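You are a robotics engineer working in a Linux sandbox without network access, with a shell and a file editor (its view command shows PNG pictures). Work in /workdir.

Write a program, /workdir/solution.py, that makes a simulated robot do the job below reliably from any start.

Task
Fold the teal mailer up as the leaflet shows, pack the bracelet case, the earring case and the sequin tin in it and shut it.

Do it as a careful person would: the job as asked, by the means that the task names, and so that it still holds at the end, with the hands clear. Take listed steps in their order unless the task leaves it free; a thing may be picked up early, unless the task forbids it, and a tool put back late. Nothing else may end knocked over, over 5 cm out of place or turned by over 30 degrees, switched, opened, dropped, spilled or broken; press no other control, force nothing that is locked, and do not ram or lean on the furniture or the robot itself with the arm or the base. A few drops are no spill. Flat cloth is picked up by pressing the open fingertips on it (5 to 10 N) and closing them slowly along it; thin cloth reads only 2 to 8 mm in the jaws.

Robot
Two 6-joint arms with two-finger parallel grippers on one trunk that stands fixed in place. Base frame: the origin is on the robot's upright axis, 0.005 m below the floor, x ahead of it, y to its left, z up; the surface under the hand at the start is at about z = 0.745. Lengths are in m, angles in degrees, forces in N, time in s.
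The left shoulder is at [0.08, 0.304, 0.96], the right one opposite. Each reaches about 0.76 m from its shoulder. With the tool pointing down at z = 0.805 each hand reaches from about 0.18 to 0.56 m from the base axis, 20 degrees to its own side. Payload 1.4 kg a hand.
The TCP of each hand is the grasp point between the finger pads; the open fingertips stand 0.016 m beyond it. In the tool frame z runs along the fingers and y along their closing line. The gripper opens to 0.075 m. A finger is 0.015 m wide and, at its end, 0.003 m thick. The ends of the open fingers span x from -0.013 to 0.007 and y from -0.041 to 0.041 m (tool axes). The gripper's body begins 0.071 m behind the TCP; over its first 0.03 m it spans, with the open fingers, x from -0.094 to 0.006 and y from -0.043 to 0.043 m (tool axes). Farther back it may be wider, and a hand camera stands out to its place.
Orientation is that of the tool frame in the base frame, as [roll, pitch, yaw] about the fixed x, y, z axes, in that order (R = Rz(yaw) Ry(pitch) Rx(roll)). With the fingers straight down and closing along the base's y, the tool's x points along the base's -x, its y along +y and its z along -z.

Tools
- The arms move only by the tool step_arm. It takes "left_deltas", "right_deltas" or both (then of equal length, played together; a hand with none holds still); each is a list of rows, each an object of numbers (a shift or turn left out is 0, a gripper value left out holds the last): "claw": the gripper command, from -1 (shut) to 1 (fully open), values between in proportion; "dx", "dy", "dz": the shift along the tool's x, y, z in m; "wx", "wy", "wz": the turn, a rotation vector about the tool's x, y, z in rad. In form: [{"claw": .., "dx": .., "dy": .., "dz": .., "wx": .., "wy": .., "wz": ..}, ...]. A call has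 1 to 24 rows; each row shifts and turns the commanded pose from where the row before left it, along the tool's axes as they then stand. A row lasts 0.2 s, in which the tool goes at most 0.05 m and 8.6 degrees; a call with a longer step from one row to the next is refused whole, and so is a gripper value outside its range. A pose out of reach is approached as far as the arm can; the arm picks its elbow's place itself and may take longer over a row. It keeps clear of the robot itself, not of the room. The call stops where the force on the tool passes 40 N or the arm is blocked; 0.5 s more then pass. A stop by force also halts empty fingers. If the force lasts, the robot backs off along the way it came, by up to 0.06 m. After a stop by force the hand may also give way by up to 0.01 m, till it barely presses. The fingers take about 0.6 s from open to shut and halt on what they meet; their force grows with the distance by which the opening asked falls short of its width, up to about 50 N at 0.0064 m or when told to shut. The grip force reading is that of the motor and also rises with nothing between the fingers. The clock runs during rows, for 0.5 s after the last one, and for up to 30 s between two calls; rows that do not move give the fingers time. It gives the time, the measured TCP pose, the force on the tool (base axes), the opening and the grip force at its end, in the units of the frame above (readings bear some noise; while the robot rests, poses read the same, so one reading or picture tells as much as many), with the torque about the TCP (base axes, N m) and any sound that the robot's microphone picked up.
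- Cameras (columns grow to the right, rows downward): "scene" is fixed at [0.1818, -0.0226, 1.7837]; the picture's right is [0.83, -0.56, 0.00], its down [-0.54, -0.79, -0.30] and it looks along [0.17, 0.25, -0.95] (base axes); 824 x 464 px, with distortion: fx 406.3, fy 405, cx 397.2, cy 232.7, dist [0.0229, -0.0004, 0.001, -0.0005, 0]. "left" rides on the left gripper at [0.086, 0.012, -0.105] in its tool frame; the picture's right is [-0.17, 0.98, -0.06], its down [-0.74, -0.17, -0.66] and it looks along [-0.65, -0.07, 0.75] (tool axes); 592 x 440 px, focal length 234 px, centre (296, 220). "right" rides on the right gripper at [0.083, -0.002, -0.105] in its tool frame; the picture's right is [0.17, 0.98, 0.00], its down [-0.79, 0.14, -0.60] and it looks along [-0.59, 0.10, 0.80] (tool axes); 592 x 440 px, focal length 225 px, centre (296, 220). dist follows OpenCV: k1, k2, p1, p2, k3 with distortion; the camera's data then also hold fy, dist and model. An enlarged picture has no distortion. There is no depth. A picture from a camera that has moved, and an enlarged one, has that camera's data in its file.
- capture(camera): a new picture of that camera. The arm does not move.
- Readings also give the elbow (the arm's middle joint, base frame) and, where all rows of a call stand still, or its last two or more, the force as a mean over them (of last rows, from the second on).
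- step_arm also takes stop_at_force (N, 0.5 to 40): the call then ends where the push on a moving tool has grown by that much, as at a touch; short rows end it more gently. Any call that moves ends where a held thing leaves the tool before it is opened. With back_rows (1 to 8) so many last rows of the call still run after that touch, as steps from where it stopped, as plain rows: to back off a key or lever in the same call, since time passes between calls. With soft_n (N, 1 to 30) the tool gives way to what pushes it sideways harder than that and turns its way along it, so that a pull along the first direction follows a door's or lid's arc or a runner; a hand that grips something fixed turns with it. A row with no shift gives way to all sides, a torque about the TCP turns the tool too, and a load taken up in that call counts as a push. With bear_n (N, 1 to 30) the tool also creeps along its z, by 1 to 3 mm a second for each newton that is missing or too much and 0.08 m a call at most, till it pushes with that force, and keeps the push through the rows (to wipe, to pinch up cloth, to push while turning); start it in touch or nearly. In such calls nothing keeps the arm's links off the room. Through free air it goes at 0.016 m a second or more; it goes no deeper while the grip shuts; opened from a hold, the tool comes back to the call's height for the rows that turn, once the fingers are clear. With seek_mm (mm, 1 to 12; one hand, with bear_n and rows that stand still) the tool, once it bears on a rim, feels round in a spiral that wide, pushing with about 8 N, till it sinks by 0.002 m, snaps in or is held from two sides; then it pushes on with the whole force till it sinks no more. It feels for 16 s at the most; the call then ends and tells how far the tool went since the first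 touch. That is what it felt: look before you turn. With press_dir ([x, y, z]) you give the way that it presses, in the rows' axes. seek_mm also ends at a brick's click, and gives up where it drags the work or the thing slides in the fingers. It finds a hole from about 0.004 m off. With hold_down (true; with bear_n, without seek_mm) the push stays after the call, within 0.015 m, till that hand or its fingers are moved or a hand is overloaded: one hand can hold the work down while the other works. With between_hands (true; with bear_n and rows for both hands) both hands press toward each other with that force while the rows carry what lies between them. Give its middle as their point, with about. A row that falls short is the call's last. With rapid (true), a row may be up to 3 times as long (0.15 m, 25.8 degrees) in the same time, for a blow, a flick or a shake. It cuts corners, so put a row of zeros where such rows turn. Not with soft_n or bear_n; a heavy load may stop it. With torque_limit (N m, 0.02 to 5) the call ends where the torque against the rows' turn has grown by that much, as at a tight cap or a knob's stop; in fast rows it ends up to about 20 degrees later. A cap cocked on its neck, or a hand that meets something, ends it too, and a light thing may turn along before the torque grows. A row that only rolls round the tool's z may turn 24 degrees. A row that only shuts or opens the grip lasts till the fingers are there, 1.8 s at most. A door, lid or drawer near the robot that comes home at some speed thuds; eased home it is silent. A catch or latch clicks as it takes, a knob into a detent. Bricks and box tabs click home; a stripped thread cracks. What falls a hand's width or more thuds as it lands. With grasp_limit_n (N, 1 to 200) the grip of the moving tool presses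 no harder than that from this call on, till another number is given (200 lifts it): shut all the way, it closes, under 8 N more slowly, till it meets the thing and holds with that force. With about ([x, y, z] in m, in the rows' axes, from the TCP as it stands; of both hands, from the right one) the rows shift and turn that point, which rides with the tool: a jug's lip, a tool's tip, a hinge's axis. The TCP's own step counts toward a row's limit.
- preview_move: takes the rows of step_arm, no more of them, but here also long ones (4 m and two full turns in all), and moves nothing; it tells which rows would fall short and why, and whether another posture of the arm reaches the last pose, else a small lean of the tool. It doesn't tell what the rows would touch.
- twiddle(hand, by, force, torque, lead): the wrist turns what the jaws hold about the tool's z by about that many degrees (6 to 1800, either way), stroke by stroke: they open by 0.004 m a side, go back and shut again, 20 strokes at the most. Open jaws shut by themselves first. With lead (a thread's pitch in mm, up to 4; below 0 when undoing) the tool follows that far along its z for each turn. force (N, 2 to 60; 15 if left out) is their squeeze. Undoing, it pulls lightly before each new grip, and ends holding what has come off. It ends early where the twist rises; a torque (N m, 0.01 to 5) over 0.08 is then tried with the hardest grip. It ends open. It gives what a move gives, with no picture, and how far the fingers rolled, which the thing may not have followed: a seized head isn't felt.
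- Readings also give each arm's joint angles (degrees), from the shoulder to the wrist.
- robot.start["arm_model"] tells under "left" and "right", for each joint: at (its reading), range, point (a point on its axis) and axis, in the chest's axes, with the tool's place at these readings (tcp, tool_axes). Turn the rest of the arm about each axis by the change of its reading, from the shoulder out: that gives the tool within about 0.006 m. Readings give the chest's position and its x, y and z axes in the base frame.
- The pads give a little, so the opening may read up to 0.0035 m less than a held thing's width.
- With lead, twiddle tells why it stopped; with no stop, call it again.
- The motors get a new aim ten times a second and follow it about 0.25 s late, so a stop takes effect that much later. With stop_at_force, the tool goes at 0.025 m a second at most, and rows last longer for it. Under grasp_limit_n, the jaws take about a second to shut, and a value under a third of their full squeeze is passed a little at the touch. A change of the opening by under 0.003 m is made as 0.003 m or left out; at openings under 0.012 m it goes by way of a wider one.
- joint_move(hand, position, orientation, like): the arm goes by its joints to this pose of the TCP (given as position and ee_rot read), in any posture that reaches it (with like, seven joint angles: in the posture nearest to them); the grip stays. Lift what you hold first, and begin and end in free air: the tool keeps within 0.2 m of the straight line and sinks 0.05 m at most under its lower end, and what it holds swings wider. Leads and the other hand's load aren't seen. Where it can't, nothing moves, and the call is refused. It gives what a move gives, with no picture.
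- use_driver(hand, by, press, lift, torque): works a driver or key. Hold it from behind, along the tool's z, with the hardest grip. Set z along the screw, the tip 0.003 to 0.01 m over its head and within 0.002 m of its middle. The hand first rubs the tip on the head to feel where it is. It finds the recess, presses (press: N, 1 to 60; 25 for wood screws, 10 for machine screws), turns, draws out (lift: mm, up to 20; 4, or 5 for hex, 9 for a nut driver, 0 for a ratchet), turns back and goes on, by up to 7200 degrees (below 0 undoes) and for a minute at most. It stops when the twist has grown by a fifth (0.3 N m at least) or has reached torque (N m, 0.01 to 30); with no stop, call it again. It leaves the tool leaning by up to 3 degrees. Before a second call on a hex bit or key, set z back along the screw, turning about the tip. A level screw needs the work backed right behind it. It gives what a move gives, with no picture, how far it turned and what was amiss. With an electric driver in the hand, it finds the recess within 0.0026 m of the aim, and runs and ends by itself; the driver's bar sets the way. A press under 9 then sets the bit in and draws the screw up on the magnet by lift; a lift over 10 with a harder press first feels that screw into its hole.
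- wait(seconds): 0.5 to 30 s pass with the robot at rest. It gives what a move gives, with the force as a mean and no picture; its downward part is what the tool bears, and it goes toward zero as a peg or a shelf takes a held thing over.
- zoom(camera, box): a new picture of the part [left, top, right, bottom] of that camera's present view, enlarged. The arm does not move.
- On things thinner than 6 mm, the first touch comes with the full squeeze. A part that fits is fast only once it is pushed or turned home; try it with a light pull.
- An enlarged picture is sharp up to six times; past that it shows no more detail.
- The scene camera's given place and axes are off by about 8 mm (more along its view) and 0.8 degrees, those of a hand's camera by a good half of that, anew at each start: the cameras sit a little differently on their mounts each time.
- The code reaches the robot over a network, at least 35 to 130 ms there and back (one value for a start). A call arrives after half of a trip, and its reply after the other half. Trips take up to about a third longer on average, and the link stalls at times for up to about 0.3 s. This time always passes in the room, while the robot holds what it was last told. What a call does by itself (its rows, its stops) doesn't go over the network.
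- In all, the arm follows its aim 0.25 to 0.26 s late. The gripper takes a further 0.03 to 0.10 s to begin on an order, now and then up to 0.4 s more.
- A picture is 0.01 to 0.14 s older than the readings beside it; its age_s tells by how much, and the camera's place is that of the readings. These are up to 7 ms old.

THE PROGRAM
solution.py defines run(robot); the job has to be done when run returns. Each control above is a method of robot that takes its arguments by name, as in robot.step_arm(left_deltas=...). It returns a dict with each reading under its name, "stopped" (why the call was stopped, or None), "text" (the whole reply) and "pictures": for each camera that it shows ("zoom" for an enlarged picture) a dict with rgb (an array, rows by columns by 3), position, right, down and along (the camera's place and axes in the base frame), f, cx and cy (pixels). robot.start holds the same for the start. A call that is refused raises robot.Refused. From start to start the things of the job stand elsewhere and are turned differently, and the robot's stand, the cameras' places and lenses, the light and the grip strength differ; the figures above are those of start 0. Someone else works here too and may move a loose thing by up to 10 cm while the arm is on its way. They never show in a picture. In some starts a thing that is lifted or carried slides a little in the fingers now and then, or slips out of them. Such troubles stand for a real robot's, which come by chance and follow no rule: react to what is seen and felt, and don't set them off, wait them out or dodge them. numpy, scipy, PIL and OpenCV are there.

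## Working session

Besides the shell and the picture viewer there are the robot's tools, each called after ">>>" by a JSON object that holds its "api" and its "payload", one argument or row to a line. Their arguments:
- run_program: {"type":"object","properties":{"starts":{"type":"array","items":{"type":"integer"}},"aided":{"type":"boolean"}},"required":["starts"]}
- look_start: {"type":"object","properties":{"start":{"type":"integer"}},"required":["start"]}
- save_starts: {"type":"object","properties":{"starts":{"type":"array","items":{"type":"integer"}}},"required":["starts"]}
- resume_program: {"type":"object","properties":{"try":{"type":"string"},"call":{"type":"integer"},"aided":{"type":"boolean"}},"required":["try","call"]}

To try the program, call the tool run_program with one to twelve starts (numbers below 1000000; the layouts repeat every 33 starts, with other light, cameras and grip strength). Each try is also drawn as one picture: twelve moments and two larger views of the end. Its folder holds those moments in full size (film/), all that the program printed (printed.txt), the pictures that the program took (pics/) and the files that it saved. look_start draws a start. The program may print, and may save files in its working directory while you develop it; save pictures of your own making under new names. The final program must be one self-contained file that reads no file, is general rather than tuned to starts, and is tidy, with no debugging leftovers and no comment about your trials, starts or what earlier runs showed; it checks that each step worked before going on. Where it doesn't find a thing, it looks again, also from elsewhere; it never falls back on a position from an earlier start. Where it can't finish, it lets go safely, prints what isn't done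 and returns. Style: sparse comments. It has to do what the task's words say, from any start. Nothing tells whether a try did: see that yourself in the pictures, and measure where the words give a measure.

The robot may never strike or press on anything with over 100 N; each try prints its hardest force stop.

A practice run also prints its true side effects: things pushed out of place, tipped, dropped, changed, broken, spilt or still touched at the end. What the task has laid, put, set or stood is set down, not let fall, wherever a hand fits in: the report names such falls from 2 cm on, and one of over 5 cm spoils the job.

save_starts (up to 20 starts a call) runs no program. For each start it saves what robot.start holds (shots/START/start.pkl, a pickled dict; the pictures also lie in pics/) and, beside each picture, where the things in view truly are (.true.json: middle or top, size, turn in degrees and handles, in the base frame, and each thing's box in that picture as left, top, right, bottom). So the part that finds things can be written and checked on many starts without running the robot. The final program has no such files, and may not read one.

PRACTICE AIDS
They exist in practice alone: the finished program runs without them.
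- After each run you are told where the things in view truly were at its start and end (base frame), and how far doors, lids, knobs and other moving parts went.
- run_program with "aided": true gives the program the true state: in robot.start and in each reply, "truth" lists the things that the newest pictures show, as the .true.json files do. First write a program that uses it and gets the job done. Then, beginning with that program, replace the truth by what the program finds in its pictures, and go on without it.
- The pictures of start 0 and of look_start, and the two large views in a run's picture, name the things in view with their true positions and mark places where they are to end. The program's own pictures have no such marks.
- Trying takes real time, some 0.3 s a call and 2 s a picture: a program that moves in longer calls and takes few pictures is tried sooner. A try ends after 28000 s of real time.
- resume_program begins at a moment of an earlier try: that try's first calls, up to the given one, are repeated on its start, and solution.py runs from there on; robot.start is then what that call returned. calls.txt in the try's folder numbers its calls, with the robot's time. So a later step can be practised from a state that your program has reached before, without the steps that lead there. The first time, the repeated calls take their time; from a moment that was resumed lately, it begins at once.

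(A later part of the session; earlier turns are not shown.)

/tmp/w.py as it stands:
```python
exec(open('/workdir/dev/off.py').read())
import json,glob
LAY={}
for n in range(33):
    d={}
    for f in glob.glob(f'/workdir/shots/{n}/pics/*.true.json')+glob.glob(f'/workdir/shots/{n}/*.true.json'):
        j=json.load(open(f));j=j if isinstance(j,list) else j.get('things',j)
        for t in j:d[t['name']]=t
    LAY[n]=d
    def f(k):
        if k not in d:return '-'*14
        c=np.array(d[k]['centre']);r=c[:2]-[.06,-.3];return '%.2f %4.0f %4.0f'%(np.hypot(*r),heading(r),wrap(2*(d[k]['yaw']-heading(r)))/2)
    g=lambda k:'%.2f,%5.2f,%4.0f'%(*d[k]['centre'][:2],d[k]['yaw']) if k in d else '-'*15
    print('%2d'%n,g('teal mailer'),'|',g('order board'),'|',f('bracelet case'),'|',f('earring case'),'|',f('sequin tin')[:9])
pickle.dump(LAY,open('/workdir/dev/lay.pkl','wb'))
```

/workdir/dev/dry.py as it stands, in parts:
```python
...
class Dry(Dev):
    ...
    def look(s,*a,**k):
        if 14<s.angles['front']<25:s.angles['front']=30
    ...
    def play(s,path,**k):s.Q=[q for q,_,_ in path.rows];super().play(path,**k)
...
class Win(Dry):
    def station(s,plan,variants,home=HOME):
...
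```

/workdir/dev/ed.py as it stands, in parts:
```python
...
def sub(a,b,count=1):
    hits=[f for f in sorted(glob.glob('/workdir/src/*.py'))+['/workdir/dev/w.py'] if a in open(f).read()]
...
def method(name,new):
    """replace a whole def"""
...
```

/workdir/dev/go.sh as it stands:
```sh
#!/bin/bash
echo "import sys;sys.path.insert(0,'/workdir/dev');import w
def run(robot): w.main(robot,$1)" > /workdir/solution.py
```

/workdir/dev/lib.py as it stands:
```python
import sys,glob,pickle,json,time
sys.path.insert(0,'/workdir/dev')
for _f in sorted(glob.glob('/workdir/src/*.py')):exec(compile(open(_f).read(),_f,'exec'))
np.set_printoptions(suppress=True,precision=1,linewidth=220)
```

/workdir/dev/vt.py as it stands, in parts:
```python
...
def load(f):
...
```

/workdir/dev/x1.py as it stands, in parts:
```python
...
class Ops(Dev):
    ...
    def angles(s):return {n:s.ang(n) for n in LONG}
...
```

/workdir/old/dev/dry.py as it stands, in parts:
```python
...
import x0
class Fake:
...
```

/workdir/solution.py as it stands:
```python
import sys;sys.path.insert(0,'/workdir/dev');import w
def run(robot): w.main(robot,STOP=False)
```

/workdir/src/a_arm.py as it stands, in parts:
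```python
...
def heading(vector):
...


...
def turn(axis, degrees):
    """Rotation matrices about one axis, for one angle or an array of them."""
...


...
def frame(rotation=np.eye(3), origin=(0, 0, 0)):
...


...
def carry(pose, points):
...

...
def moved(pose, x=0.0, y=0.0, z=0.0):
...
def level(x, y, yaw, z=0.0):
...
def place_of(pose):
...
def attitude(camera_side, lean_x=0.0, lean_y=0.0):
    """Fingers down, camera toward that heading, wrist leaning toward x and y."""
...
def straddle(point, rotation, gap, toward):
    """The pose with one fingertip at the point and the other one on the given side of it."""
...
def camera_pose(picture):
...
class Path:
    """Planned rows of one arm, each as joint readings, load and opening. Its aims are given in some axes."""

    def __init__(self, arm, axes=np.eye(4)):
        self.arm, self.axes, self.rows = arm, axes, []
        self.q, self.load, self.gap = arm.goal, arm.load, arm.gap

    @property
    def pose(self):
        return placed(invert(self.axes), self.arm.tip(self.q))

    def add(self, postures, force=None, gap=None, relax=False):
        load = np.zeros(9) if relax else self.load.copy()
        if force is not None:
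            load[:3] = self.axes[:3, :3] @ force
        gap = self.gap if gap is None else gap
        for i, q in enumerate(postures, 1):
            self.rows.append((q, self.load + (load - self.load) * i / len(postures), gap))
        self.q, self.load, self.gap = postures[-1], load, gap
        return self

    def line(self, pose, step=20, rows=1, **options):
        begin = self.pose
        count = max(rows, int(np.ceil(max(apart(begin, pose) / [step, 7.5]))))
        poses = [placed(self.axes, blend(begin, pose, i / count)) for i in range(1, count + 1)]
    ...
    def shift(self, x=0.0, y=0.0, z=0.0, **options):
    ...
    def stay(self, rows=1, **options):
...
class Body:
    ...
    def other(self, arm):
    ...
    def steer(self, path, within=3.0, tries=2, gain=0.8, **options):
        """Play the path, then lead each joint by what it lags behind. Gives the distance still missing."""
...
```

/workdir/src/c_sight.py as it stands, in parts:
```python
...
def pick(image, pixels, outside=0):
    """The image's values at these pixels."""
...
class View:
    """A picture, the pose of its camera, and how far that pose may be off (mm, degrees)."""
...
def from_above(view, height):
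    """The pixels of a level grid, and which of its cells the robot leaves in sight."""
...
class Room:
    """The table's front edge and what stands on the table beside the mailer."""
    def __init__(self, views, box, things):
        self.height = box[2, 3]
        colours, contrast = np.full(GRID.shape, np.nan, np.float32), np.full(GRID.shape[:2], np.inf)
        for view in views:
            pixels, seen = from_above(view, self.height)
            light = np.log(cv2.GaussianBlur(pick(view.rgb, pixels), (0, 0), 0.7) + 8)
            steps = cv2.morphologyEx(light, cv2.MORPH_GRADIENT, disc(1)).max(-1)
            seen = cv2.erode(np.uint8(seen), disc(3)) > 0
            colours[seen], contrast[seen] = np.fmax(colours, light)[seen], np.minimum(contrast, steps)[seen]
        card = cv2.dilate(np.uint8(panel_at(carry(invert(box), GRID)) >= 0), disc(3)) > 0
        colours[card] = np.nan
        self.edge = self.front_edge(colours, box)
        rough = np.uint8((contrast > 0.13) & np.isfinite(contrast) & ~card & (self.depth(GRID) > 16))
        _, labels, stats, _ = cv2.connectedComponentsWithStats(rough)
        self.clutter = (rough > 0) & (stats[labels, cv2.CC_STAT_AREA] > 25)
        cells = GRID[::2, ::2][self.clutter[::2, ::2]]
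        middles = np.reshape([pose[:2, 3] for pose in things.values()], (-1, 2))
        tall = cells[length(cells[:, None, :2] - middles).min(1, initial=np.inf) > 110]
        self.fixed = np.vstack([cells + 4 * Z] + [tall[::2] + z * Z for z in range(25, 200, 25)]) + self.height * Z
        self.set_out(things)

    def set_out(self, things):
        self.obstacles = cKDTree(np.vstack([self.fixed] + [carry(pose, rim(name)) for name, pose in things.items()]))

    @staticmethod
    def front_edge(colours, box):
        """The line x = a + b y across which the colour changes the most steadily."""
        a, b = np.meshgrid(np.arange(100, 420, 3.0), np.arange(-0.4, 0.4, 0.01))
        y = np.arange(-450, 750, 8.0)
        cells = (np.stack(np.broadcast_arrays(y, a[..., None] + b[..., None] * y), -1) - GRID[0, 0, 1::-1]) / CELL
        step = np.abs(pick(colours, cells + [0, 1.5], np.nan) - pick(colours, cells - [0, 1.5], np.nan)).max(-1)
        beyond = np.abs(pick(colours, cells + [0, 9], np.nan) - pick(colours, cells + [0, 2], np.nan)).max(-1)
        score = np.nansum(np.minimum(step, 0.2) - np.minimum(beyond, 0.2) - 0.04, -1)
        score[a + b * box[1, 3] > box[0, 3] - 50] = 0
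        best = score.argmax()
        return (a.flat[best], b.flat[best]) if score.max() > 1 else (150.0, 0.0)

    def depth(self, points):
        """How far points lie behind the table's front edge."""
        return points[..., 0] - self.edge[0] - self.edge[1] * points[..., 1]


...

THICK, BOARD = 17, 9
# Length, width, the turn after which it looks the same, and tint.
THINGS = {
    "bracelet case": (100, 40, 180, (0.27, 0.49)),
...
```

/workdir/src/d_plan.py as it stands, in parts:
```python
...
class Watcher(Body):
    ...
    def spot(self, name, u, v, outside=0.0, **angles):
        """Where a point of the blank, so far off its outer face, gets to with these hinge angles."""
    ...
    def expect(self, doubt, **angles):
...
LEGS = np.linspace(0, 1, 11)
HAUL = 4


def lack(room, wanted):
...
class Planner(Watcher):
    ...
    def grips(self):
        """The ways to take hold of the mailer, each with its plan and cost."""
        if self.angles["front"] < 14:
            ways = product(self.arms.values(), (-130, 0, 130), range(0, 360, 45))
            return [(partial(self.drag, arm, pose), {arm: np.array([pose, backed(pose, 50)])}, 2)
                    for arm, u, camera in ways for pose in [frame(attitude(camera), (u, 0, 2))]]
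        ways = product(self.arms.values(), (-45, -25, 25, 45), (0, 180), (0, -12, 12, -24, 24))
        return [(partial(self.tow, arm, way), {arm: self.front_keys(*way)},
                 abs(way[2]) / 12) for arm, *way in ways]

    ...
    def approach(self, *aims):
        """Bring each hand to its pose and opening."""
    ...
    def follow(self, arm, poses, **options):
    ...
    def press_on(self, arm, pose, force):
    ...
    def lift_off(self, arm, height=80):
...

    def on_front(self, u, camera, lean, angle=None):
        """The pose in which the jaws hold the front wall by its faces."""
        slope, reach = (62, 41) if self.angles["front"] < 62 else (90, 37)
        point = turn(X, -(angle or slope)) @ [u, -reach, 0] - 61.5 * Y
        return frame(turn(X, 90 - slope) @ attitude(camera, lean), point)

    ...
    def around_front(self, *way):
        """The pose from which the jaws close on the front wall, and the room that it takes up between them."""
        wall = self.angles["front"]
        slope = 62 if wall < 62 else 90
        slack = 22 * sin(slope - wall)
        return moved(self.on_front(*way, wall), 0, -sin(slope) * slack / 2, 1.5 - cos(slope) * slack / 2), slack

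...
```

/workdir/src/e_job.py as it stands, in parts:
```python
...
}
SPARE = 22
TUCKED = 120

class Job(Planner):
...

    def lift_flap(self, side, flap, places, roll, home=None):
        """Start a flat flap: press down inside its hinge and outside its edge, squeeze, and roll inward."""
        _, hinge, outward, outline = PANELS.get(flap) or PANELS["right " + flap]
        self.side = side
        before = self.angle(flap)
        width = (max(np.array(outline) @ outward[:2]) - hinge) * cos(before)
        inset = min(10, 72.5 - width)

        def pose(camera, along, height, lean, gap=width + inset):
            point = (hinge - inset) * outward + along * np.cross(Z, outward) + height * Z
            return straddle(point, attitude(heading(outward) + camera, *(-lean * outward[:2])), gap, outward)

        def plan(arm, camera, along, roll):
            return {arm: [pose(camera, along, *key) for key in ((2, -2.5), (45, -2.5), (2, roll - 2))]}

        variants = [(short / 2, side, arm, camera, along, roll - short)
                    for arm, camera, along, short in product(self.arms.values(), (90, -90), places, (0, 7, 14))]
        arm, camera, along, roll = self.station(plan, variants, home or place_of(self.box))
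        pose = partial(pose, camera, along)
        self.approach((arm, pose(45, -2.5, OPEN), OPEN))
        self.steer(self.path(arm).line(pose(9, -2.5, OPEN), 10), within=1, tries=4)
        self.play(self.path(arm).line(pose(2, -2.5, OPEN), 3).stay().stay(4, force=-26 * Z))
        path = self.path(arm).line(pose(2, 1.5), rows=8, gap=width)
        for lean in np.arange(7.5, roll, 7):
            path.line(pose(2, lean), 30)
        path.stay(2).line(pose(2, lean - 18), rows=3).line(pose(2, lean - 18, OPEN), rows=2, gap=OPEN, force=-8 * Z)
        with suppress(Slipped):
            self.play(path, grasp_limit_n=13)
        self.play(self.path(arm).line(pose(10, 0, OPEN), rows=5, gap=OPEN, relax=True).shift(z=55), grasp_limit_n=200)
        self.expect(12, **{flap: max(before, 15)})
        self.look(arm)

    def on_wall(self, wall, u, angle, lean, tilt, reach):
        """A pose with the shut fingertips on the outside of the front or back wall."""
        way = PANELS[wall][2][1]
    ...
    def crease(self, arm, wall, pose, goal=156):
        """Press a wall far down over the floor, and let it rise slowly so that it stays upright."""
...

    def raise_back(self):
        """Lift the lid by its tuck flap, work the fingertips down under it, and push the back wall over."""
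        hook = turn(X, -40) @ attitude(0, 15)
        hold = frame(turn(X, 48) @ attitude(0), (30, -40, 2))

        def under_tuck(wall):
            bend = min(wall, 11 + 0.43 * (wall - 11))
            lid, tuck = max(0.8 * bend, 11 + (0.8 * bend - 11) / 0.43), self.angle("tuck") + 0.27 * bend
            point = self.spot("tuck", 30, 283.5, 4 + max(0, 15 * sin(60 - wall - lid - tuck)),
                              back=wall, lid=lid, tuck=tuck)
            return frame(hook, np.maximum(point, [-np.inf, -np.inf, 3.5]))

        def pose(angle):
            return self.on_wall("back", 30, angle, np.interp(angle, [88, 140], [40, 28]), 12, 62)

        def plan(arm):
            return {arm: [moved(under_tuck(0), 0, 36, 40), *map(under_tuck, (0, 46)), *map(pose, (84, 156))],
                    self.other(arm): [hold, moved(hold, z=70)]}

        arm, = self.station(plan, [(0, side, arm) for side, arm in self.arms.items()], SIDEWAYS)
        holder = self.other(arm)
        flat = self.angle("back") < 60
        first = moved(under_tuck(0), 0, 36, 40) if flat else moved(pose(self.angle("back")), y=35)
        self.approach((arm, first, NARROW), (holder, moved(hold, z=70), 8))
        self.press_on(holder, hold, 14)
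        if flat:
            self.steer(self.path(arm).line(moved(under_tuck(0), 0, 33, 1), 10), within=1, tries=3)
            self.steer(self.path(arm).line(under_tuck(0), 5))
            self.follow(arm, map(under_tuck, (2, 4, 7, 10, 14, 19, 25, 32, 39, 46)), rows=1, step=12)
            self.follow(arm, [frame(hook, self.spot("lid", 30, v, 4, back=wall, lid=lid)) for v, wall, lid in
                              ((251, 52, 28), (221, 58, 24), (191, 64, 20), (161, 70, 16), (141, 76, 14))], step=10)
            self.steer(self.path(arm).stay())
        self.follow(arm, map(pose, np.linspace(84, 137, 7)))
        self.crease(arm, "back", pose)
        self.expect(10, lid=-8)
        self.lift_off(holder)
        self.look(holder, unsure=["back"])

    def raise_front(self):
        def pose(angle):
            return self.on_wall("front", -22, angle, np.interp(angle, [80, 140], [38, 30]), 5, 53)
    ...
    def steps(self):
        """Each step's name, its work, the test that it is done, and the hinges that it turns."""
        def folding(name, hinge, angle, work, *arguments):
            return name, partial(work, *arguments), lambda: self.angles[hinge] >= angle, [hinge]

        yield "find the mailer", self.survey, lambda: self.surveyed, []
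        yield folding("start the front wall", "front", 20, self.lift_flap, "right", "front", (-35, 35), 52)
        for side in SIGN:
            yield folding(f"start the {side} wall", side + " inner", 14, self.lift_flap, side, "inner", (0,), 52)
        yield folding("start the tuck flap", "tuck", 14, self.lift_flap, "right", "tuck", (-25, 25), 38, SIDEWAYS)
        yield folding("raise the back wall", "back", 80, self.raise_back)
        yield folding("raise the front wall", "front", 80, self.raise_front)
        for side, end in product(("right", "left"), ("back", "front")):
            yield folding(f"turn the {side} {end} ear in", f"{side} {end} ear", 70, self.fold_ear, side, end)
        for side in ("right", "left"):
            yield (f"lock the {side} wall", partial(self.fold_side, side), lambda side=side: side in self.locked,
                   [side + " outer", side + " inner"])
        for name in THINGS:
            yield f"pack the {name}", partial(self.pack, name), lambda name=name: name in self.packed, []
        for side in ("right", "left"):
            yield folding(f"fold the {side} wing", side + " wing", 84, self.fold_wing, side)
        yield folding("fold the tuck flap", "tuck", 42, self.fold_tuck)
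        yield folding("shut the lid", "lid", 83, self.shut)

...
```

View /workdir/dev/a.png

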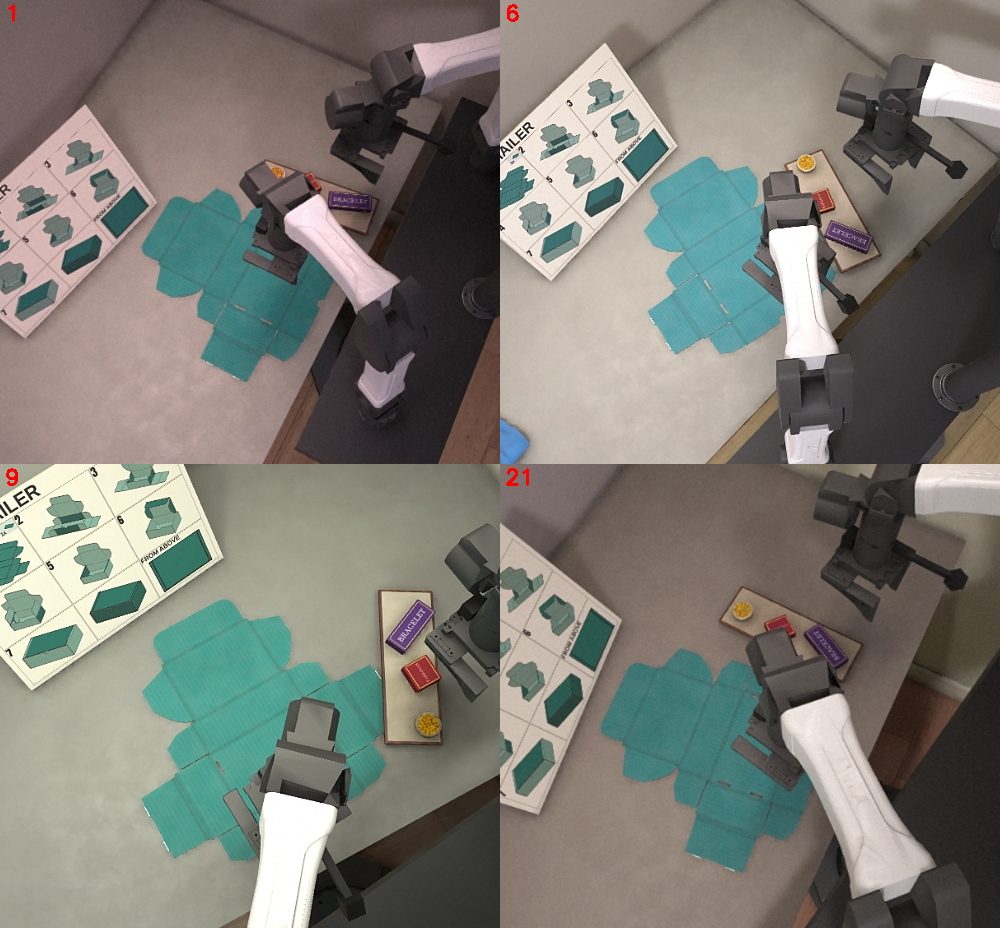

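```bash
cd /workdir && python3 - <<'E'
import json,glob,numpy as np
np.set_printoptions(suppress=True,precision=0,linewidth=200)
d=json.load(open('shots/9/pics/000_scene.true.json'));print(d.keys())
key=[k for k in d if isinstance(d[k],list)][0]
print([t['name'] for t in d[key] if 'mailer ' not in t['name']])
for s in list(range(33))+[37,45,46,58,70,79]:
    T={}
    for f in glob.glob(f'shots/{s}/pics/*true.json'):T.update({t['name']:t for t in json.load(open(f))[key]})
    b=[t for n,t in T.items() if 'board' in n or 'tray' in n]
    if not b:print(s,'no board');continue
    b=b[0];a=np.radians(b['yaw']);R=np.array([[np.cos(a),-np.sin(a)],[np.sin(a),np.cos(a)]])
    print(s,b['tilt'],*[(np.subtract(T[n]['centre'],b['centre'])[:2]@R*1e3) for n in('bracelet case','earring case','sequin tin') if n in T],end=' | ')
E
cat dev/dry.py | head -80; cat dev/all.sh dev/dd.sh
```

```text
dict_keys(['time_s', 'things'])
['teal mailer', 'bracelet case', 'earring case', 'sequin tin', 'order board']
0 0 [ 1. 80.] [-18. -46.] [ -13. -110.] | 1 0 [-12.  82.] [-15. -24.] [ -14. -101.] | 2 0 [ 0. 80.] [-17. -28.] [ -21. -128.] | 3 0 [16. 87.] [-16. -34.] [  -4. -125.] | 4 no board
5 0 [11. 91.] [ 11. -28.] [ -6. -95.] | 6 1 [-1. 80.] [ 17. -19.] [   6. -119.] | 7 0 [-14.  90.] [ 16. -17.] [  25. -109.] | 8 0 [ 0. 80.] [-10. -21.] [-11. -93.] | 9 0 [ 3. 67.] [ 17. -21.] [  21. -114.] | 10 no board
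11 0 [14. 92.] [13. -9.] [  0. -96.] | 12 0 [ 0. 80.] [-16. -30.] [   8. -101.] | 13 0 [-1. 81.] [-16. -31.] [  17. -118.] | 14 0 [-1. 80.] [ 5. -0.] [ -0. -89.] | 15 0 [ 2. 93.] [-10. -39.] [  -0. -121.] | 16 0 [-0. 80.] [ 21. -28.] [ -29. -109.] | 17 no board
18 no board
19 0 [-7. 89.] [ 13. -19.] [-15. -97.] | 20 0 [-0. 80.] [ -6. -10.] [ -15. -117.] | 21 1 [-1. 79.] [ 10. -21.] [  12. -109.] | 22 0 [-21.  65.] [-21. -36.] [  16. -122.] | 23 0 [-1. 80.] [ -4. -44.] [  23. -127.] | 24 0 [10. 90.] [-11. -35.] [-25. -99.] | 25 0 [-0. 80.] [-13. -14.] [  15. -108.] | 26 0 [24. 62.] [ 13. -43.] [  25. -113.] | 27 0 [ 4. 68.] [ -4. -19.] [  -3. -116.] | 28 no board
29 0 [13. 88.] [-11. -20.] [  12. -106.] | 30 0 [15. 90.] [ 10. -26.] [ -3. -93.] | 31 0 [-21.  91.] [ -4. -16.] [  19. -101.] | 32 0 [-7. 65.] [  7. -37.] [ -12. -115.] | 37 no board
45 0 [ 0. 80.] [-16. -30.] [   8. -101.] | 46 no board
58 0 [-0. 80.] [-13. -14.] [  15. -108.] | 70 no board
79 no board
import sys,os
os.makedirs(f'/tmp/dry{sys.argv[1]}',exist_ok=True);os.chdir(f'/tmp/dry{sys.argv[1]}');sys.path.insert(0,'/workdir/dev')
from w import *
LAY=pickle.load(open('/workdir/dev/lay.pkl','rb'))
EDGES={7:(245,.03),23:(268,.16),26:(175,-.08),6:(181,.01),11:(208,-.04),8:(169,-.09)}
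class Fake:
    class Refused(Exception):pass
    def __init__(s,n):s.start=pickle.load(open(f'/workdir/shots/{n}/start.pkl','rb'));s.n=n
    def __getattr__(s,k):return lambda **a:dict(s.start,text='time_s',stopped=None)
class Dry(Dev):
    DUMP=False
    def save(s):pass
    def note(s,r):
        s.reply=r;s.clicked=True
        for a in s.arms.values():a.q=a.goal
    def opening(s,a):return 45 if 13<=s.step<=15 and a is s.packer and s.picking else 2.6 if a.gap==0 else a.gap
    picking=False;step=0
    def bring(s,arm,name):
        s.picking=True;log('  grasp',arm.name[0],'%d,%d'%s.grasp(arm,name)[::2]);super().bring(arm,name);s.things[name]=s.box;s.picking=False
    def note_thing(s,*a):return True
    def scene_view(s,*a):pass
    hand_view=scene_view
    def survey(s):
        n=s.robot._r.n;T=LAY[n];t=T['teal mailer'];s.box=level(*np.array(t['centre'][:2])*1e3,t['yaw'],t['centre'][2]*1e3)
        v=View(s.scene,camera_pose(s.scene),(10,.8),s.greys['scene'],s.robot_balls(14));f=Fit([v],s.box,s.angles,FLAT);v.pose=s.box@invert(f.box)@f.cameras[0]
        for k in THINGS:s.things[k]=level(*np.array(T[k]['centre'][:2])*1e3,T[k]['yaw'],s.box[2,3]+8)
        P=np.array([p[:3,3] for p in s.things.values()])
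        Room.front_edge=staticmethod((lambda *a:EDGES[n]) if n in EDGES else FE)
        s.surveyed=True;s.room=Room([v],s.box,s.things);b=T.get('order board')
        if b:
            B=carry(level(*np.array(b['centre'][:2])*1e3,b['yaw'],s.box[2,3]),np.mgrid[-54:55:9,-148:149:8,4:5].reshape(3,-1).T);s.room.fixed=np.vstack([s.room.fixed,B]);s.room.set_out(s.things)
        s.right_limit=min([-300]+list(P[:,1]-130));log('  box',place_of(s.box).astype(int))
    def look(s,*a,**k):
        if 14<s.angles['front']<25:s.angles['front']=30
    def travel(s,arm,pose,gap=None,bulk=0):
        s.Q=[];super().travel(arm,pose,gap,bulk);h=np.sqrt(s.hazard(arm,np.array(s.Q),cKDTree(carry(s.box,skin(s.angles))),bulk))
        if h.max()>24:log('  travel',arm.name,(32-h).astype(int))
    def play(s,path,**k):s.Q=[q for q,_,_ in path.rows];super().play(path,**k)
FE=Room.front_edge
class Win(Dry):
    def station(s,plan,variants,home=HOME):
        s.room.obstacles=cKDTree([[0,0,0]]);s.room.edge=(100,0)
        if s.step not in eval(sys.argv[3]):
            P=s.chance.normal(home,(50,80,30),(300,3));_,p,s.side,A=s.rate(plan,variants,P,home)[0];s.box=level(*p,s.box[2,3]);return A
        for p in eval(sys.argv[4]):
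            c,_,s.side,A=s.rate(plan,variants,np.array([p],float),p)[0];B=level(*p,s.box[2,3]);o=f'@{p} {c:.0f} {[getattr(a,"name",a) for a in A if np.ndim(a)==0 and not callable(a)]}';W=[];card=cKDTree(carry(B,skin(s.angles)))
            for a,k in plan(*A).items():
                K=B@placed(s.mirror,np.array(k));q=a.inverse(K);m=np.c_[q-a.limits[:,0],a.limits[:,1]-q];e=a.ease(K);W.append(a.balls(q,40))
                o+=' '+a.name[0]+':'+' '.join(f'k{i}={e[i]:.0f}'+('body' if e[i]<m[i].min() else 'bsepyr'[m[i].argmin()%6]+'-+'[m[i].argmin()//6]) for i in range(len(K)) if e[i]<5)
                x=clearance(card,W[-1],RADII)[:,LINKS];o+=f' card{x.min():.0f}@{x.min(1).argmin()},{x.min(0).argmin()}'*int(x.min()<10)
            if len(W)==2:x=np.minimum(spacing(W[0],W[1][:1]),spacing(W[1][:1],W[0]));o+=f' arms{x[:,LINKS].min():.0f}@{x[:,LINKS].min(1).argmin()} hands{x[:,HAND].min():.0f}'
            log(o)
        P=np.mgrid[320:521:20,0:321:80,home[2]//10*10-90:home[2]+91:5].reshape(3,-1).T.astype(float);B=level(*P.T,s.box[2,3]);C=np.full(len(P),99.)
        for extra,s.side,*A in variants:
            K={a:placed(s.mirror,np.array(k)) for a,k in plan(*A).items()};c=extra+s.strain(K,B);k=(c<8)&(c<C)
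            if k.any():C[k]=np.minimum(C[k],c[k]+s.risk(K,B[k]))
        o=''
        for y in range(0,321,80):
            Q=P[(P[:,1]==y)&(C<8)]
            if len(Q):o+=f' y{y}: {len(Q)} x%d-%d a%d..%d |'%(*np.percentile(Q[:,0],[0,100]),*np.percentile(Q[:,2],[0,100]))
        log(o);s.box=B[C.argmin()];_,_,s.side,A=s.rate(plan,variants,P[[C.argmin()]],home)[0];return A
    def travel(s,arm,pose,gap=None,bulk=0):arm.q=arm.goal=arm.solve(pose);arm.command=arm.chain(arm.q)[0]
for n in eval(sys.argv[2]):log('=== start',n);main(Fake(n),cls=Win if sys.argv[1]=='w' else Dry)
cd /workdir; bash dev/dd.sh "range(0,33,2)" "range(1,33,2)" | grep . | sed -E 's/\[0\] box \[[^]]*\]//; s/  +/ /g' | sort -k2 -n > /tmp/all.txt
cd /workdir;(python3 dev/dry.py a "$1" & python3 dev/dry.py b "$2"; wait) | grep -v ^While
python3 - <<'P'
import re,os;V=os.environ.get('V')
for d in 'ab':
    t=open(f'/tmp/dry{d}/log.txt').read().replace("'","").replace(', ',',').replace('left','L').replace('right','R')
    for blk in t.split('=== ')[1:]:
        o=''
        for st in re.split(r'\n(?=\[\d+\])',blk):
            L=st.split('\n');x=[]
            for l in L[1:]:
                l=' '.join(l.split())
                if l.startswith('station'):
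                    if '>' in l:
                        if V or int(l.split()[1].split('>')[1])>20:x.append(l[8:])
                    elif int(l.split()[1])>15:x.append(l[8:])
                elif l.startswith('travel'):
                    v=[int(k) for k in re.findall(r'-?\d+',l)]
                    if min(v)<-6:x.append(f'T{l[7]}{min(v)}@{v.index(min(v))}/{len(v)-1}')
                elif l and not l.startswith(('STOP','DONE')):x.append(l.replace('crowd,strain,risk',''))
            if x or not o:o+=(L[0].split()[0] if o else L[0])+' '+' '.join(x)+' '
        print(o+'\n')
P
```

```bash
cd /workdir; sed -n '/^\[5\]/,/^\[6\]/p' runs/095_start5/log.txt | cut -c1-220; bash dev/go.sh "ck='095_start5/ck05.pkl',until=6,TRIES=1,TRACE=['raise_back']"
```

```text
[5] raise the back wall #190 t=311 real=372
  station 1 l l
  #195 384,202,737 y-3 F=32 Li=21 T=16 |595,0.80 e-3,2,-0
  #232 382,199,737 y-3 B=28 F=30 L=82 Li=21 Lw=-1 Rw=-1 T=-42 |316,0.45 e3,3,-0 B+41 L-72 T+59 Lbe-10 Lw+4 Rbe-37 Rw+6
  station 128>86 R395,128,8
  #235 382,199,737 y-3 B=28 F=30 L=82 Li=21 Lw=-1 T=-42 |315,0.41 e1,3,-0 B+41 L-72 T+59 Lw+5 Li+4
  #244 399,135,737 y7 B=29 F=32 L=79 Li=21 Lw=-1 |364,0.43 e1,1,0 B+41 L-72 Lw+4
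  station 85 l l
    crowd,strain,risk [ 0  0 84]  l: card-26@[4, 1] r:
  #250 399,135,737 y7 B=29 F=32 L=79 Lw=-1 Rw=-1 T=-42 |302,0.39 e0,3,0 B+42 L-74 T+62 Lbe-9 Rw+4
  #269 398,134,737 y6 B=38 F=30 L=88 T=-45 |309,0.46 e1,2,0 B+56 L-97 T+63 Lbe-18 Rbe-55
[6] raise the front wall #269 t=450 real=552
```

>>> {"api": "resume_program", "payload": {
  "try": "095_start5",
  "call": 190,
  "aided": true
}}

```text
start 5: the program ran to its end; ended at 381 s after 74 calls; force stops 0; side effects: none; picture: runs/096_start5/film.png
truly, at the start (base frame, m): teal mailer middle [0.438, 0.118, 0.737], turned -114.0 degrees; bracelet case middle [0.47, -0.264, 0.753], turned 171.0 degrees; teal mailer inside top [0.442, 0.116, 0.739], turned -114.0 degrees; earring case middle [0.352, -0.247, 0.753], turned -33.0 degrees; sequin tin middle [0.288, -0.221, 0.753], turned 109.0 degrees; order board middle [0.381, -0.24, 0.74], turned -98.0 degrees; teal mailer right front ear middle [0.304, 0.044, 0.737], turned to -0.0 degrees (shut 90.0, open 0.0); teal mailer right inner wall middle [0.356, -0.064, 0.737], turned to 0.0 degrees (shut 90.0, open 0.0); teal mailer front wall middle [0.353, 0.156, 0.737], turned to 0.0 degrees (shut 90.0, open 0.0); teal mailer right outer wall middle [0.384, -0.001, 0.737], turned to 0.0 degrees (shut 90.0, open 0.0); teal mailer right wall top middle [0.37, -0.032, 0.737], turned to 0.0 degrees (shut 90.0, open 0.0); teal mailer right back ear middle [0.471, -0.032, 0.737], turned to 0.0 degrees (shut 90.0, open 0.0); teal mailer left front ear middle [0.405, 0.267, 0.737], turned to -0.0 degrees (shut 90.0, open 0.0); teal mailer back wall middle [0.523, 0.079, 0.737], turned to -0.0 degrees (shut 90.0, open 0.0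); teal mailer right lid wing middle [0.561, -0.059, 0.737], turned to 0.0 degrees (shut 90.0, open 0.0); teal mailer left outer wall middle [0.492, 0.236, 0.737], turned to 0.0 degrees (shut 90.0, open 0.0)
truly, at the end (base frame, m): teal mailer middle [0.382, 0.199, 0.737], turned -4.0 degrees; bracelet case middle [0.47, -0.264, 0.753], turned 171.0 degrees; teal mailer inside top [0.382, 0.203, 0.739], turned -4.0 degrees; earring case middle [0.352, -0.247, 0.753], turned -33.0 degrees; sequin tin middle [0.288, -0.221, 0.753], turned 109.0 degrees; teal mailer tuck flap middle [0.387, 0.283, 0.905], turned to -42.0 degrees (shut 90.0, open 0.0); order board middle [0.381, -0.24, 0.74], turned -98.0 degrees; teal mailer left lid wing middle [0.278, 0.301, 0.824], turned to -1.4 degrees (shut 90.0, open 0.0); teal mailer lid middle [0.388, 0.294, 0.823], turned to 82.9 degrees (shut 90.0, open 0.0); teal mailer left back ear middle [0.265, 0.294, 0.751], turned to 0.3 degrees (shut 90.0, open 0.0); teal mailer back wall middle [0.388, 0.288, 0.752], turned to 28.1 degrees (shut 90.0, open 0.0); teal mailer right lid wing middle [0.498, 0.288, 0.824], turned to -1.4 degrees (shut 90.0, open 0.0); teal mailer right back ear middle [0.51, 0.279, 0.751], turned to 0.3 degrees (shut 90.0, open 0.0); teal mailer left outer wall middle [0.252, 0.207, 0.737], turned to 0.0 degrees (shut 90.0, open 0.0); teal mailer left wall top middle [0.218, 0.209, 0.737], turned to -0.0 degrees (shut 90.0, open 0.0); teal mailer left inner wall middle [0.185, 0.211, 0.748], turned to 20.7 degrees (shut 90.0, open 0.0)
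truly, parts that move: teal mailer right front ear turns from 90 (shut) to 0 (open) degrees: -0 at the start, -0.1 to -0 on the way, -0.1 at the end; teal mailer right inner wall turns from 90 (shut) to 0 (open) degrees: 0 at the start, 0 to 19.5 on the way, 19.5 at the end; teal mailer front wall turns from 90 (shut) to 0 (open) degrees: 0 at the start, 0 to 60.4 on the way, 29.6 at the end; teal mailer right outer wall turns from 90 (shut) to 0 (open) degrees: 0 at the start, 0 to 0 on the way, 0 at the end; teal mailer right wall top turns from 90 (shut) to 0 (open) degrees: 0 at the start, 0 to 0.1 on the way, 0 at the end; teal mailer right back ear turns from 90 (shut) to 0 (open) degrees: 0 at the start, 0 to 0.3 on the way, 0.3 at the end; teal mailer left front ear turns from 90 (shut) to 0 (open) degrees: -0 at the start, -0 to -0 on the way, -0 at the end; teal mailer back wall turns from 90 (shut) to 0 (open) degrees: -0 at the start, -0.1 to 69.6 on the way, 28.1 at the end
```

```bash
cd /workdir && grep '~' runs/096_start5/log.txt | sed -E 's/ (F|Li|Ri|Lw|Rw)=[-0-9]+//g; s/,737//; s/ +/ /g' | cut -c1-130; ls runs/096_start5/pics | grep png | tr '\n' ' '
```

```text
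 ~197 press_on r [ 32 -37 4] lag [-1 2 2] g7 384,203 y-3 T=16
 ~199 raise_back l [ 33 319 3] lag [ 0 -2 -1] g4 384,203 y-3 T=16
 ~201 raise_back l [ 33 320 4] lag [ 0 -1 -1] g4 384,203 y-3 T=16
 ~203 raise_back l [ 33 320 4] lag [ 0 -1 -1] g4 384,203 y-3 T=16
 ~205 raise_back l [ 32 298 4] lag [-1 10 1] g4 384,203 y-3 T=16
 ~207 raise_back l [ 31 297 4] lag [-1 9 0] g4 384,203 y-3 T=16
 ~209 raise_back l [ 32 296 6] lag [-1 9 -6] g4 384,203 y-3 T=17
 ~211 raise_back l [ 31 291 23] lag [-1 5 -2] g4 384,203 y-3 L=3 T=26
 ~213 raise_back l [ 32 285 43] lag [-1 3 -2] g4 384,203 y-3 B=2 L=6 T=30
 ~215 raise_back l [ 32 275 65] lag [-1 -1 1] g4 384,203 y-3 B=5 L=9 T=34
 ~217 raise_back l [ 34 261 86] lag [ 2 -6 1] g4 384,203 y-3 B=10 L=12 T=33
 ~219 raise_back l [ 35 248 110] lag [ 2 -6 0] g4 384,203 y-3 B=16 L=15 T=28
 ~221 raise_back l [ 34 226 142] lag [ 1 -5 1] g4 384,203 y-3 B=27 L=15 T=25
 ~223 raise_back l [ 35 196 170] lag [ 2 -3 2] g4 384,203 y-3 B=38 L=14 T=24
 ~225 raise_back l [ 34 161 191] lag [ 1 -1 1] g4 384,203 y-3 B=49 L=14 T=24
 ~227 raise_back l [ 34 121 203] lag [ 1 -1 1] g4 384,203 y-3 B=62 L=13 T=22
 ~229 raise_back l [ 33 127 173] lag [ 0 -1 0] g4 384,203 y-3 B=63 L=11 T=17
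 ~231 raise_back l [ 33 102 163] lag [ 0 -12 15] g5 384,203 y-3 B=49 L=43 T=17
 ~233 raise_back l [ 34 105 115] lag [ 1 3 -7] g4 384,203 y-3 B=36 L=62 T=16
 ~235 raise_back l [33 98 90] lag [ 0 7 -6] g4 384,203 y-3 B=44 L=62 T=16
 ~237 raise_back l [32 86 79] lag [-1 3 1] g4 384,203 y-3 B=51 L=70 T=16
 ~239 raise_back l [32 83 78] lag [-2 0 0] g4 384,203 y-3 B=52 L=74 T=16
 ~241 raise_back l [31 73 66] lag [-2 0 4] g4 384,203 y-3 B=50 L=100 T=16
 ~243 raise_back l [31 69 60] lag [-2 4 2] g4 384,203 y-3 B=51 L=114 T=14
 ~245 raise_back l [31 68 58] lag [-2 11 5] g4 384,203 y-3 B=51 L=117 T=8
 ~247 raise_back l [28 53 55] lag [-6 3 7] g4 384,202 y-3 B=53 L=125 T=-22
 ~249 raise_back l [26 36 49] lag [-7 -6 4] g4 384,202 y-3 B=49 L=133 T=-29
 ~251 raise_back l [26 33 43] lag [-7 -3 3] g4 384,202 y-3 B=51 L=136 T=-41
 ~253 raise_back l [27 24 38] lag [-6 -5 3] g4 384,202 y-3 B=56 L=137 T=-54
 ~255 crease l [35 13 23] lag [ 1 -13 -9] g3 384,202 y-3 B=70 L=138 T=-81
 ~258 crease l [ 34 131 95] lag [ 1 -1 -1] g4 384,202 y-3 B=28 L=83 T=-42
 ~260 lift_off r [ 29 -42 92] lag [-1 0 0] g8 382,199 y-4 B=28 L=83 T=-42
224_zoom.png 228_left.png 229_right.png 230_zoom.png 232_zoom.png 234_zoom.png 236_zoom.png 238_zoom.png 240_zoom.png 242_zoom.png 244_zoom.png 246_zoom.png 248_zoom.png 250_zoom.png 253_zoom.png 255_zoom.png 257_zoom.png 259_zoom.png 261_zoom.png 263_zoom.png 265_zoom.png 267_zoom.png 269_zoom.png 271_zoom.png 273_zoom.png 275_zoom.png 277_zoom.png 280_zoom.png 282_zoom.png 284_zoom.png 286_zoom.png 288_zoom.png 290_zoom.png 292_zoom.png 295_zoom.png 297_zoom.png 298_right.png 302_zoom.png 
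```

```bash
cd /workdir && cat dev/ed.py && python3 - <<'E'
import sys;sys.path.insert(0,'dev')
from ed import *
sub('''        self.fixed = np.vstack([cells + 4 * Z] + [tall[::2] + z * Z for z in range(25, 200, 25)]) + self.height * Z
''','''        low = np.vstack([cells, self.board(contrast, middles)]) if things else cells
        self.fixed = np.vstack([low + 4 * Z] + [tall[::2] + z * Z for z in range(25, 200, 25)]) + self.height * Z
''')
sub('''    @staticmethod
    def front_edge(''','''    @staticmethod
    def board(contrast, middles):
        """Points all over the board that the things lie on."""
        votes = np.float32(np.where(np.isfinite(contrast), np.minimum(contrast, 0.5), 0.2))
        best, pose = -np.inf, None
        for yaw in range(0, 180, 2):
            outline = np.zeros((81, 81), np.float32)
            ends = BOARD_HALF * [[1, 1, 0], [1, -1, 0], [-1, -1, 0], [-1, 1, 0]] @ turn(Z, yaw).T
            cv2.polylines(outline, [np.int32(ends[:, 1::-1] / CELL + 40.5)], True, 1)
            beneath = (np.abs((GRID[..., None, :2] - middles) @ turn(Z, yaw)[:2, :2]) < BOARD_HALF[:2]).all(-1)
            score = cv2.filter2D(votes, -1, outline / outline.sum()) + 0.1 * beneath.sum(-1)
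            if score.max() > best:
                best, pose = score.max(), level(*GRID.reshape(-1, 3)[score.argmax(), :2], yaw)
        return carry(pose, np.mgrid[-1:1:31j, -1:1:11j, :1].reshape(3, -1).T * BOARD_HALF)

    @staticmethod
    def front_edge(''')
sub('''THICK, BOARD = 17, 9
''','''THICK, BOARD = 17, 9
BOARD_HALF = np.array([145, 50, 0])
''')
method('lift_flap','''    def lift_flap(self, side, flap, places, roll, home=None):
        """Start a flat flap: slide one finger up to its edge, press the other down inside its hinge, and roll."""
        _, hinge, outward, outline = PANELS.get(flap) or PANELS["right " + flap]
        self.side = side
        before = self.angle(flap)
        gap = (max(np.array(outline) @ outward[:2]) - hinge) * cos(before) + 10

        def pose(camera, along, height, lean, inset=13, gap=gap):
            point = (hinge - inset) * outward + along * np.cross(Z, outward) + height * Z
            return straddle(point, attitude(heading(outward) + camera, *(-lean * outward[:2])), gap, outward)

        def plan(arm, camera, along, roll):
            return {arm: [pose(camera, along, *key) for key in ((2, -2.5, 3), (45, -6, 3), (2, roll - 2))]}

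        variants = [(short / 2, side, arm, camera, along, roll - short)
                    for arm, camera, along, short in product(self.arms.values(), (90, -90), places, (0, 7, 14))]
        arm, camera, along, roll = self.station(plan, variants, home or place_of(self.box))
        pose = partial(pose, camera, along)
        self.approach((arm, pose(45, -6, 3), gap))
        self.steer(self.path(arm).line(pose(14, -6, 3), 10), within=1, tries=4)
        path = self.path(arm).line(pose(6, -6, 3), 3).stay(2, force=-4 * Z)
        path.line(pose(6, -6), 3, force=-4 * Z - 2 * outward).line(pose(2, -2.5), rows=2)
        self.play(path.stay(4, force=-26 * Z))
        path = self.path(arm).line(pose(2, 1.5), rows=8, gap=gap - 10)
        for lean in np.arange(7.5, roll, 7):
            path.line(pose(2, lean), 30)
        path.stay(2).line(pose(2, lean - 18), rows=3)
        with suppress(Slipped):
            self.play(path.line(pose(2, lean - 18, gap=OPEN), rows=2, gap=OPEN, force=-8 * Z), grasp_limit_n=13)
        path = self.path(arm).line(pose(10, 0, 10, OPEN), rows=5, gap=OPEN, relax=True)
        self.play(path.shift(z=55), grasp_limit_n=200)
        self.expect(12, **{flap: max(before, 15)})
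        self.look(arm)
''')
method('raise_back','''    def raise_back(self):
        """Swing the lid up by its tuck flap, so that the back wall stays half raised, then push the wall over."""
        def under_tuck(angle, radius=212):
            return frame(turn(X, -40) @ attitude(0, 15), turn(X, angle) @ [30, radius, 0] + 61.5 * Y)

        def pose(angle):
            return self.on_wall("back", 30, angle, np.interp(angle, [88, 140], [40, 28]), 12, 62)

        def behind(angle):
            _, v, z = (turn(X, min(angle, 80) - 88) - np.eye(3)) @ [0, 48, 150]
            return moved(pose(84), 0, v + max(-52 - z, 0), max(z, -52))

        def plan(arm):
            keys = [under_tuck(9, 262), under_tuck(1), under_tuck(60), under_tuck(SWUNG)] * flat
            return {arm: [*keys, behind(50), pose(84), pose(156)], self.other(arm): [hold, moved(hold, z=70)]}

        flat, hold = int(self.angle("back") < 40), frame(turn(X, 48) @ attitude(0), (30, -40, 2))
        arm, = self.station(plan, [(0, side, arm) for side, arm in self.arms.items()], SIDEWAYS)
        holder = self.other(arm)
        start = heading(self.spot("lid", 0, 243.9)[1:] - [61.5, 0]) + 1
        first = under_tuck(max(start - 10, 9), 262) if flat else moved(behind(self.angle("back")), 0, 40, 25)
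        self.approach((arm, first, NARROW), (holder, moved(hold, z=70), 8))
        self.press_on(holder, hold, 14)
        if flat:
            self.steer(self.path(arm).line(under_tuck(max(start - 3, 1), 255), 10), within=1, tries=3)
            self.steer(self.path(arm).line(under_tuck(max(start - 3, 1), 222), 5))
            for angle in start + (SWUNG - start) * np.linspace(0, 1, 15)[1:] ** 1.5:
                self.follow(arm, [under_tuck(angle, np.interp(angle, [10, 60], [222, 212]))], step=12)
            path = self.path(arm)
            for angle in np.linspace(SWUNG, 42, 20):
                path.line(under_tuck(angle), relax=True)
            self.play(path)
            self.expect(10, back=52)
            self.look(arm)
        if self.angle("back") >= 40:
            self.steer(self.path(arm).line(behind(self.angle("back"))))
            self.follow(arm, map(behind, np.arange(self.angle("back"), 80, 10)[1:]))
            self.follow(arm, map(pose, np.linspace(84, 137, 7)), step=8)
            self.crease(arm, "back", pose)
            self.expect(10, lid=-8)
        self.lift_off(holder)
        self.look(holder, unsure=["back", "lid"])
''')
sub('''SPARE = 22
TUCKED = 120''','''SPARE = 22
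SWUNG, TUCKED = 112, 120''')
sub('''yield folding("start the front wall", "front", 20,''','''yield folding("start the front wall", "front", STARTED + 1,''')
sub('''        if self.angles["front"] < 14:
            ways''','''        if self.angles["front"] < STARTED:
            ways''')
sub('''if self.angles["front"] < 14:''','''if self.angles["front"] < STARTED:''')
sub('''HAUL = 4
''','''HAUL = 4
STARTED = 20
''')
sub('''    def on_front(self, u, camera, lean, angle=None):
        """The pose in which the jaws hold the front wall by its faces."""
        slope, reach = (62, 41) if self.angles["front"] < 62 else (90, 37)
''','''    @property
    def front_slope(self):
        """The angle at which the front wall is held. It would slide out of jaws that close much more askew."""
        return min(self.angles["front"] + 32, 62) if self.angles["front"] < 62 else 90

    def on_front(self, u, camera, lean, angle=None):
        """The pose in which the jaws hold the front wall by its faces."""
        slope = self.front_slope
        reach = 41 if slope < 90 else 37
''')
sub('''        wall = self.angles["front"]
        slope = 62 if wall < 62 else 90
''','''        wall, slope = self.angles["front"], self.front_slope
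''')
E
cat > /tmp/b.py <<'E'
import sys,glob;sys.path.insert(0,'/workdir/dev')
exec(open('/workdir/dev/lib.py').read())
import types
m=types.ModuleType('w');m.__dict__.update(globals());sys.modules['w']=m
ims=[]
for run in sys.argv[1:]:
    d=pickle.load(open(glob.glob(f'/workdir/runs/{run}/survey_*.pkl')[-1],'rb'));n,T,D=pickle.load(open(f'/workdir/runs/{run}/ck01.pkl','rb'))
    V=[]
    for name,p,pose,doubt,grey,balls,_ in d['shots']:
        if name=='scene' and p.get('dist') is not None:
            p['rgb']=cv2.imdecode(p['rgb'],1);V.append(View(p,D['scene_error']@camera_pose(p),doubt,grey,balls+[0,0,0,14]))
    t=time.time();R=Room(V,D['box'],D['things']);print(time.time()-t)
    im=pick(V[-1].picture['rgb'],from_above(V[-1],R.height)[0])[...,::-1];im=cv2.resize(im,None,fx=2,fy=2)
    for x,y,z in R.fixed:cv2.circle(im,(int((y+760)/2),int(x/2)),0,(0,0,255) if z>R.height+10 else (0,255,0))
    ims.append(im[::-1,::-1][:420,100:700])
cv2.imwrite('/workdir/dev/a.png',np.vstack([np.hstack(ims[i:i+2]) for i in range(0,len(ims),2)]))
E
python3 /tmp/b.py 095_start1 095_start3 095_start5 095_start9
```

```text
import glob
def sub(a,b,count=1):
    hits=[f for f in sorted(glob.glob('/workdir/src/*.py'))+['/workdir/dev/w.py'] if a in open(f).read()]
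    assert len(hits)==1,(hits,a[:80])
    t=open(hits[0]).read();assert count==0 or t.count(a)==count,(t.count(a),a[:80]);open(hits[0],'w').write(t.replace(a,b))
def method(name,new):
    """replace a whole def"""
    import re
    for f in sorted(glob.glob('/workdir/src/*.py')):
        t=open(f).read();m=re.search(r'^( *)def '+name+r'\(',t,re.M)
        if m:
            e=re.compile(r'\n+(?= {0,%d}[^ \n])|\n*\Z'%len(m[1])).search(t,m.end());open(f,'w').write(t[:m.start()]+new.strip('\n')+t[e.start():]);return
    raise KeyError(name)
2.372175931930542
2.308885335922241
2.297729015350342
2.254030704498291
```

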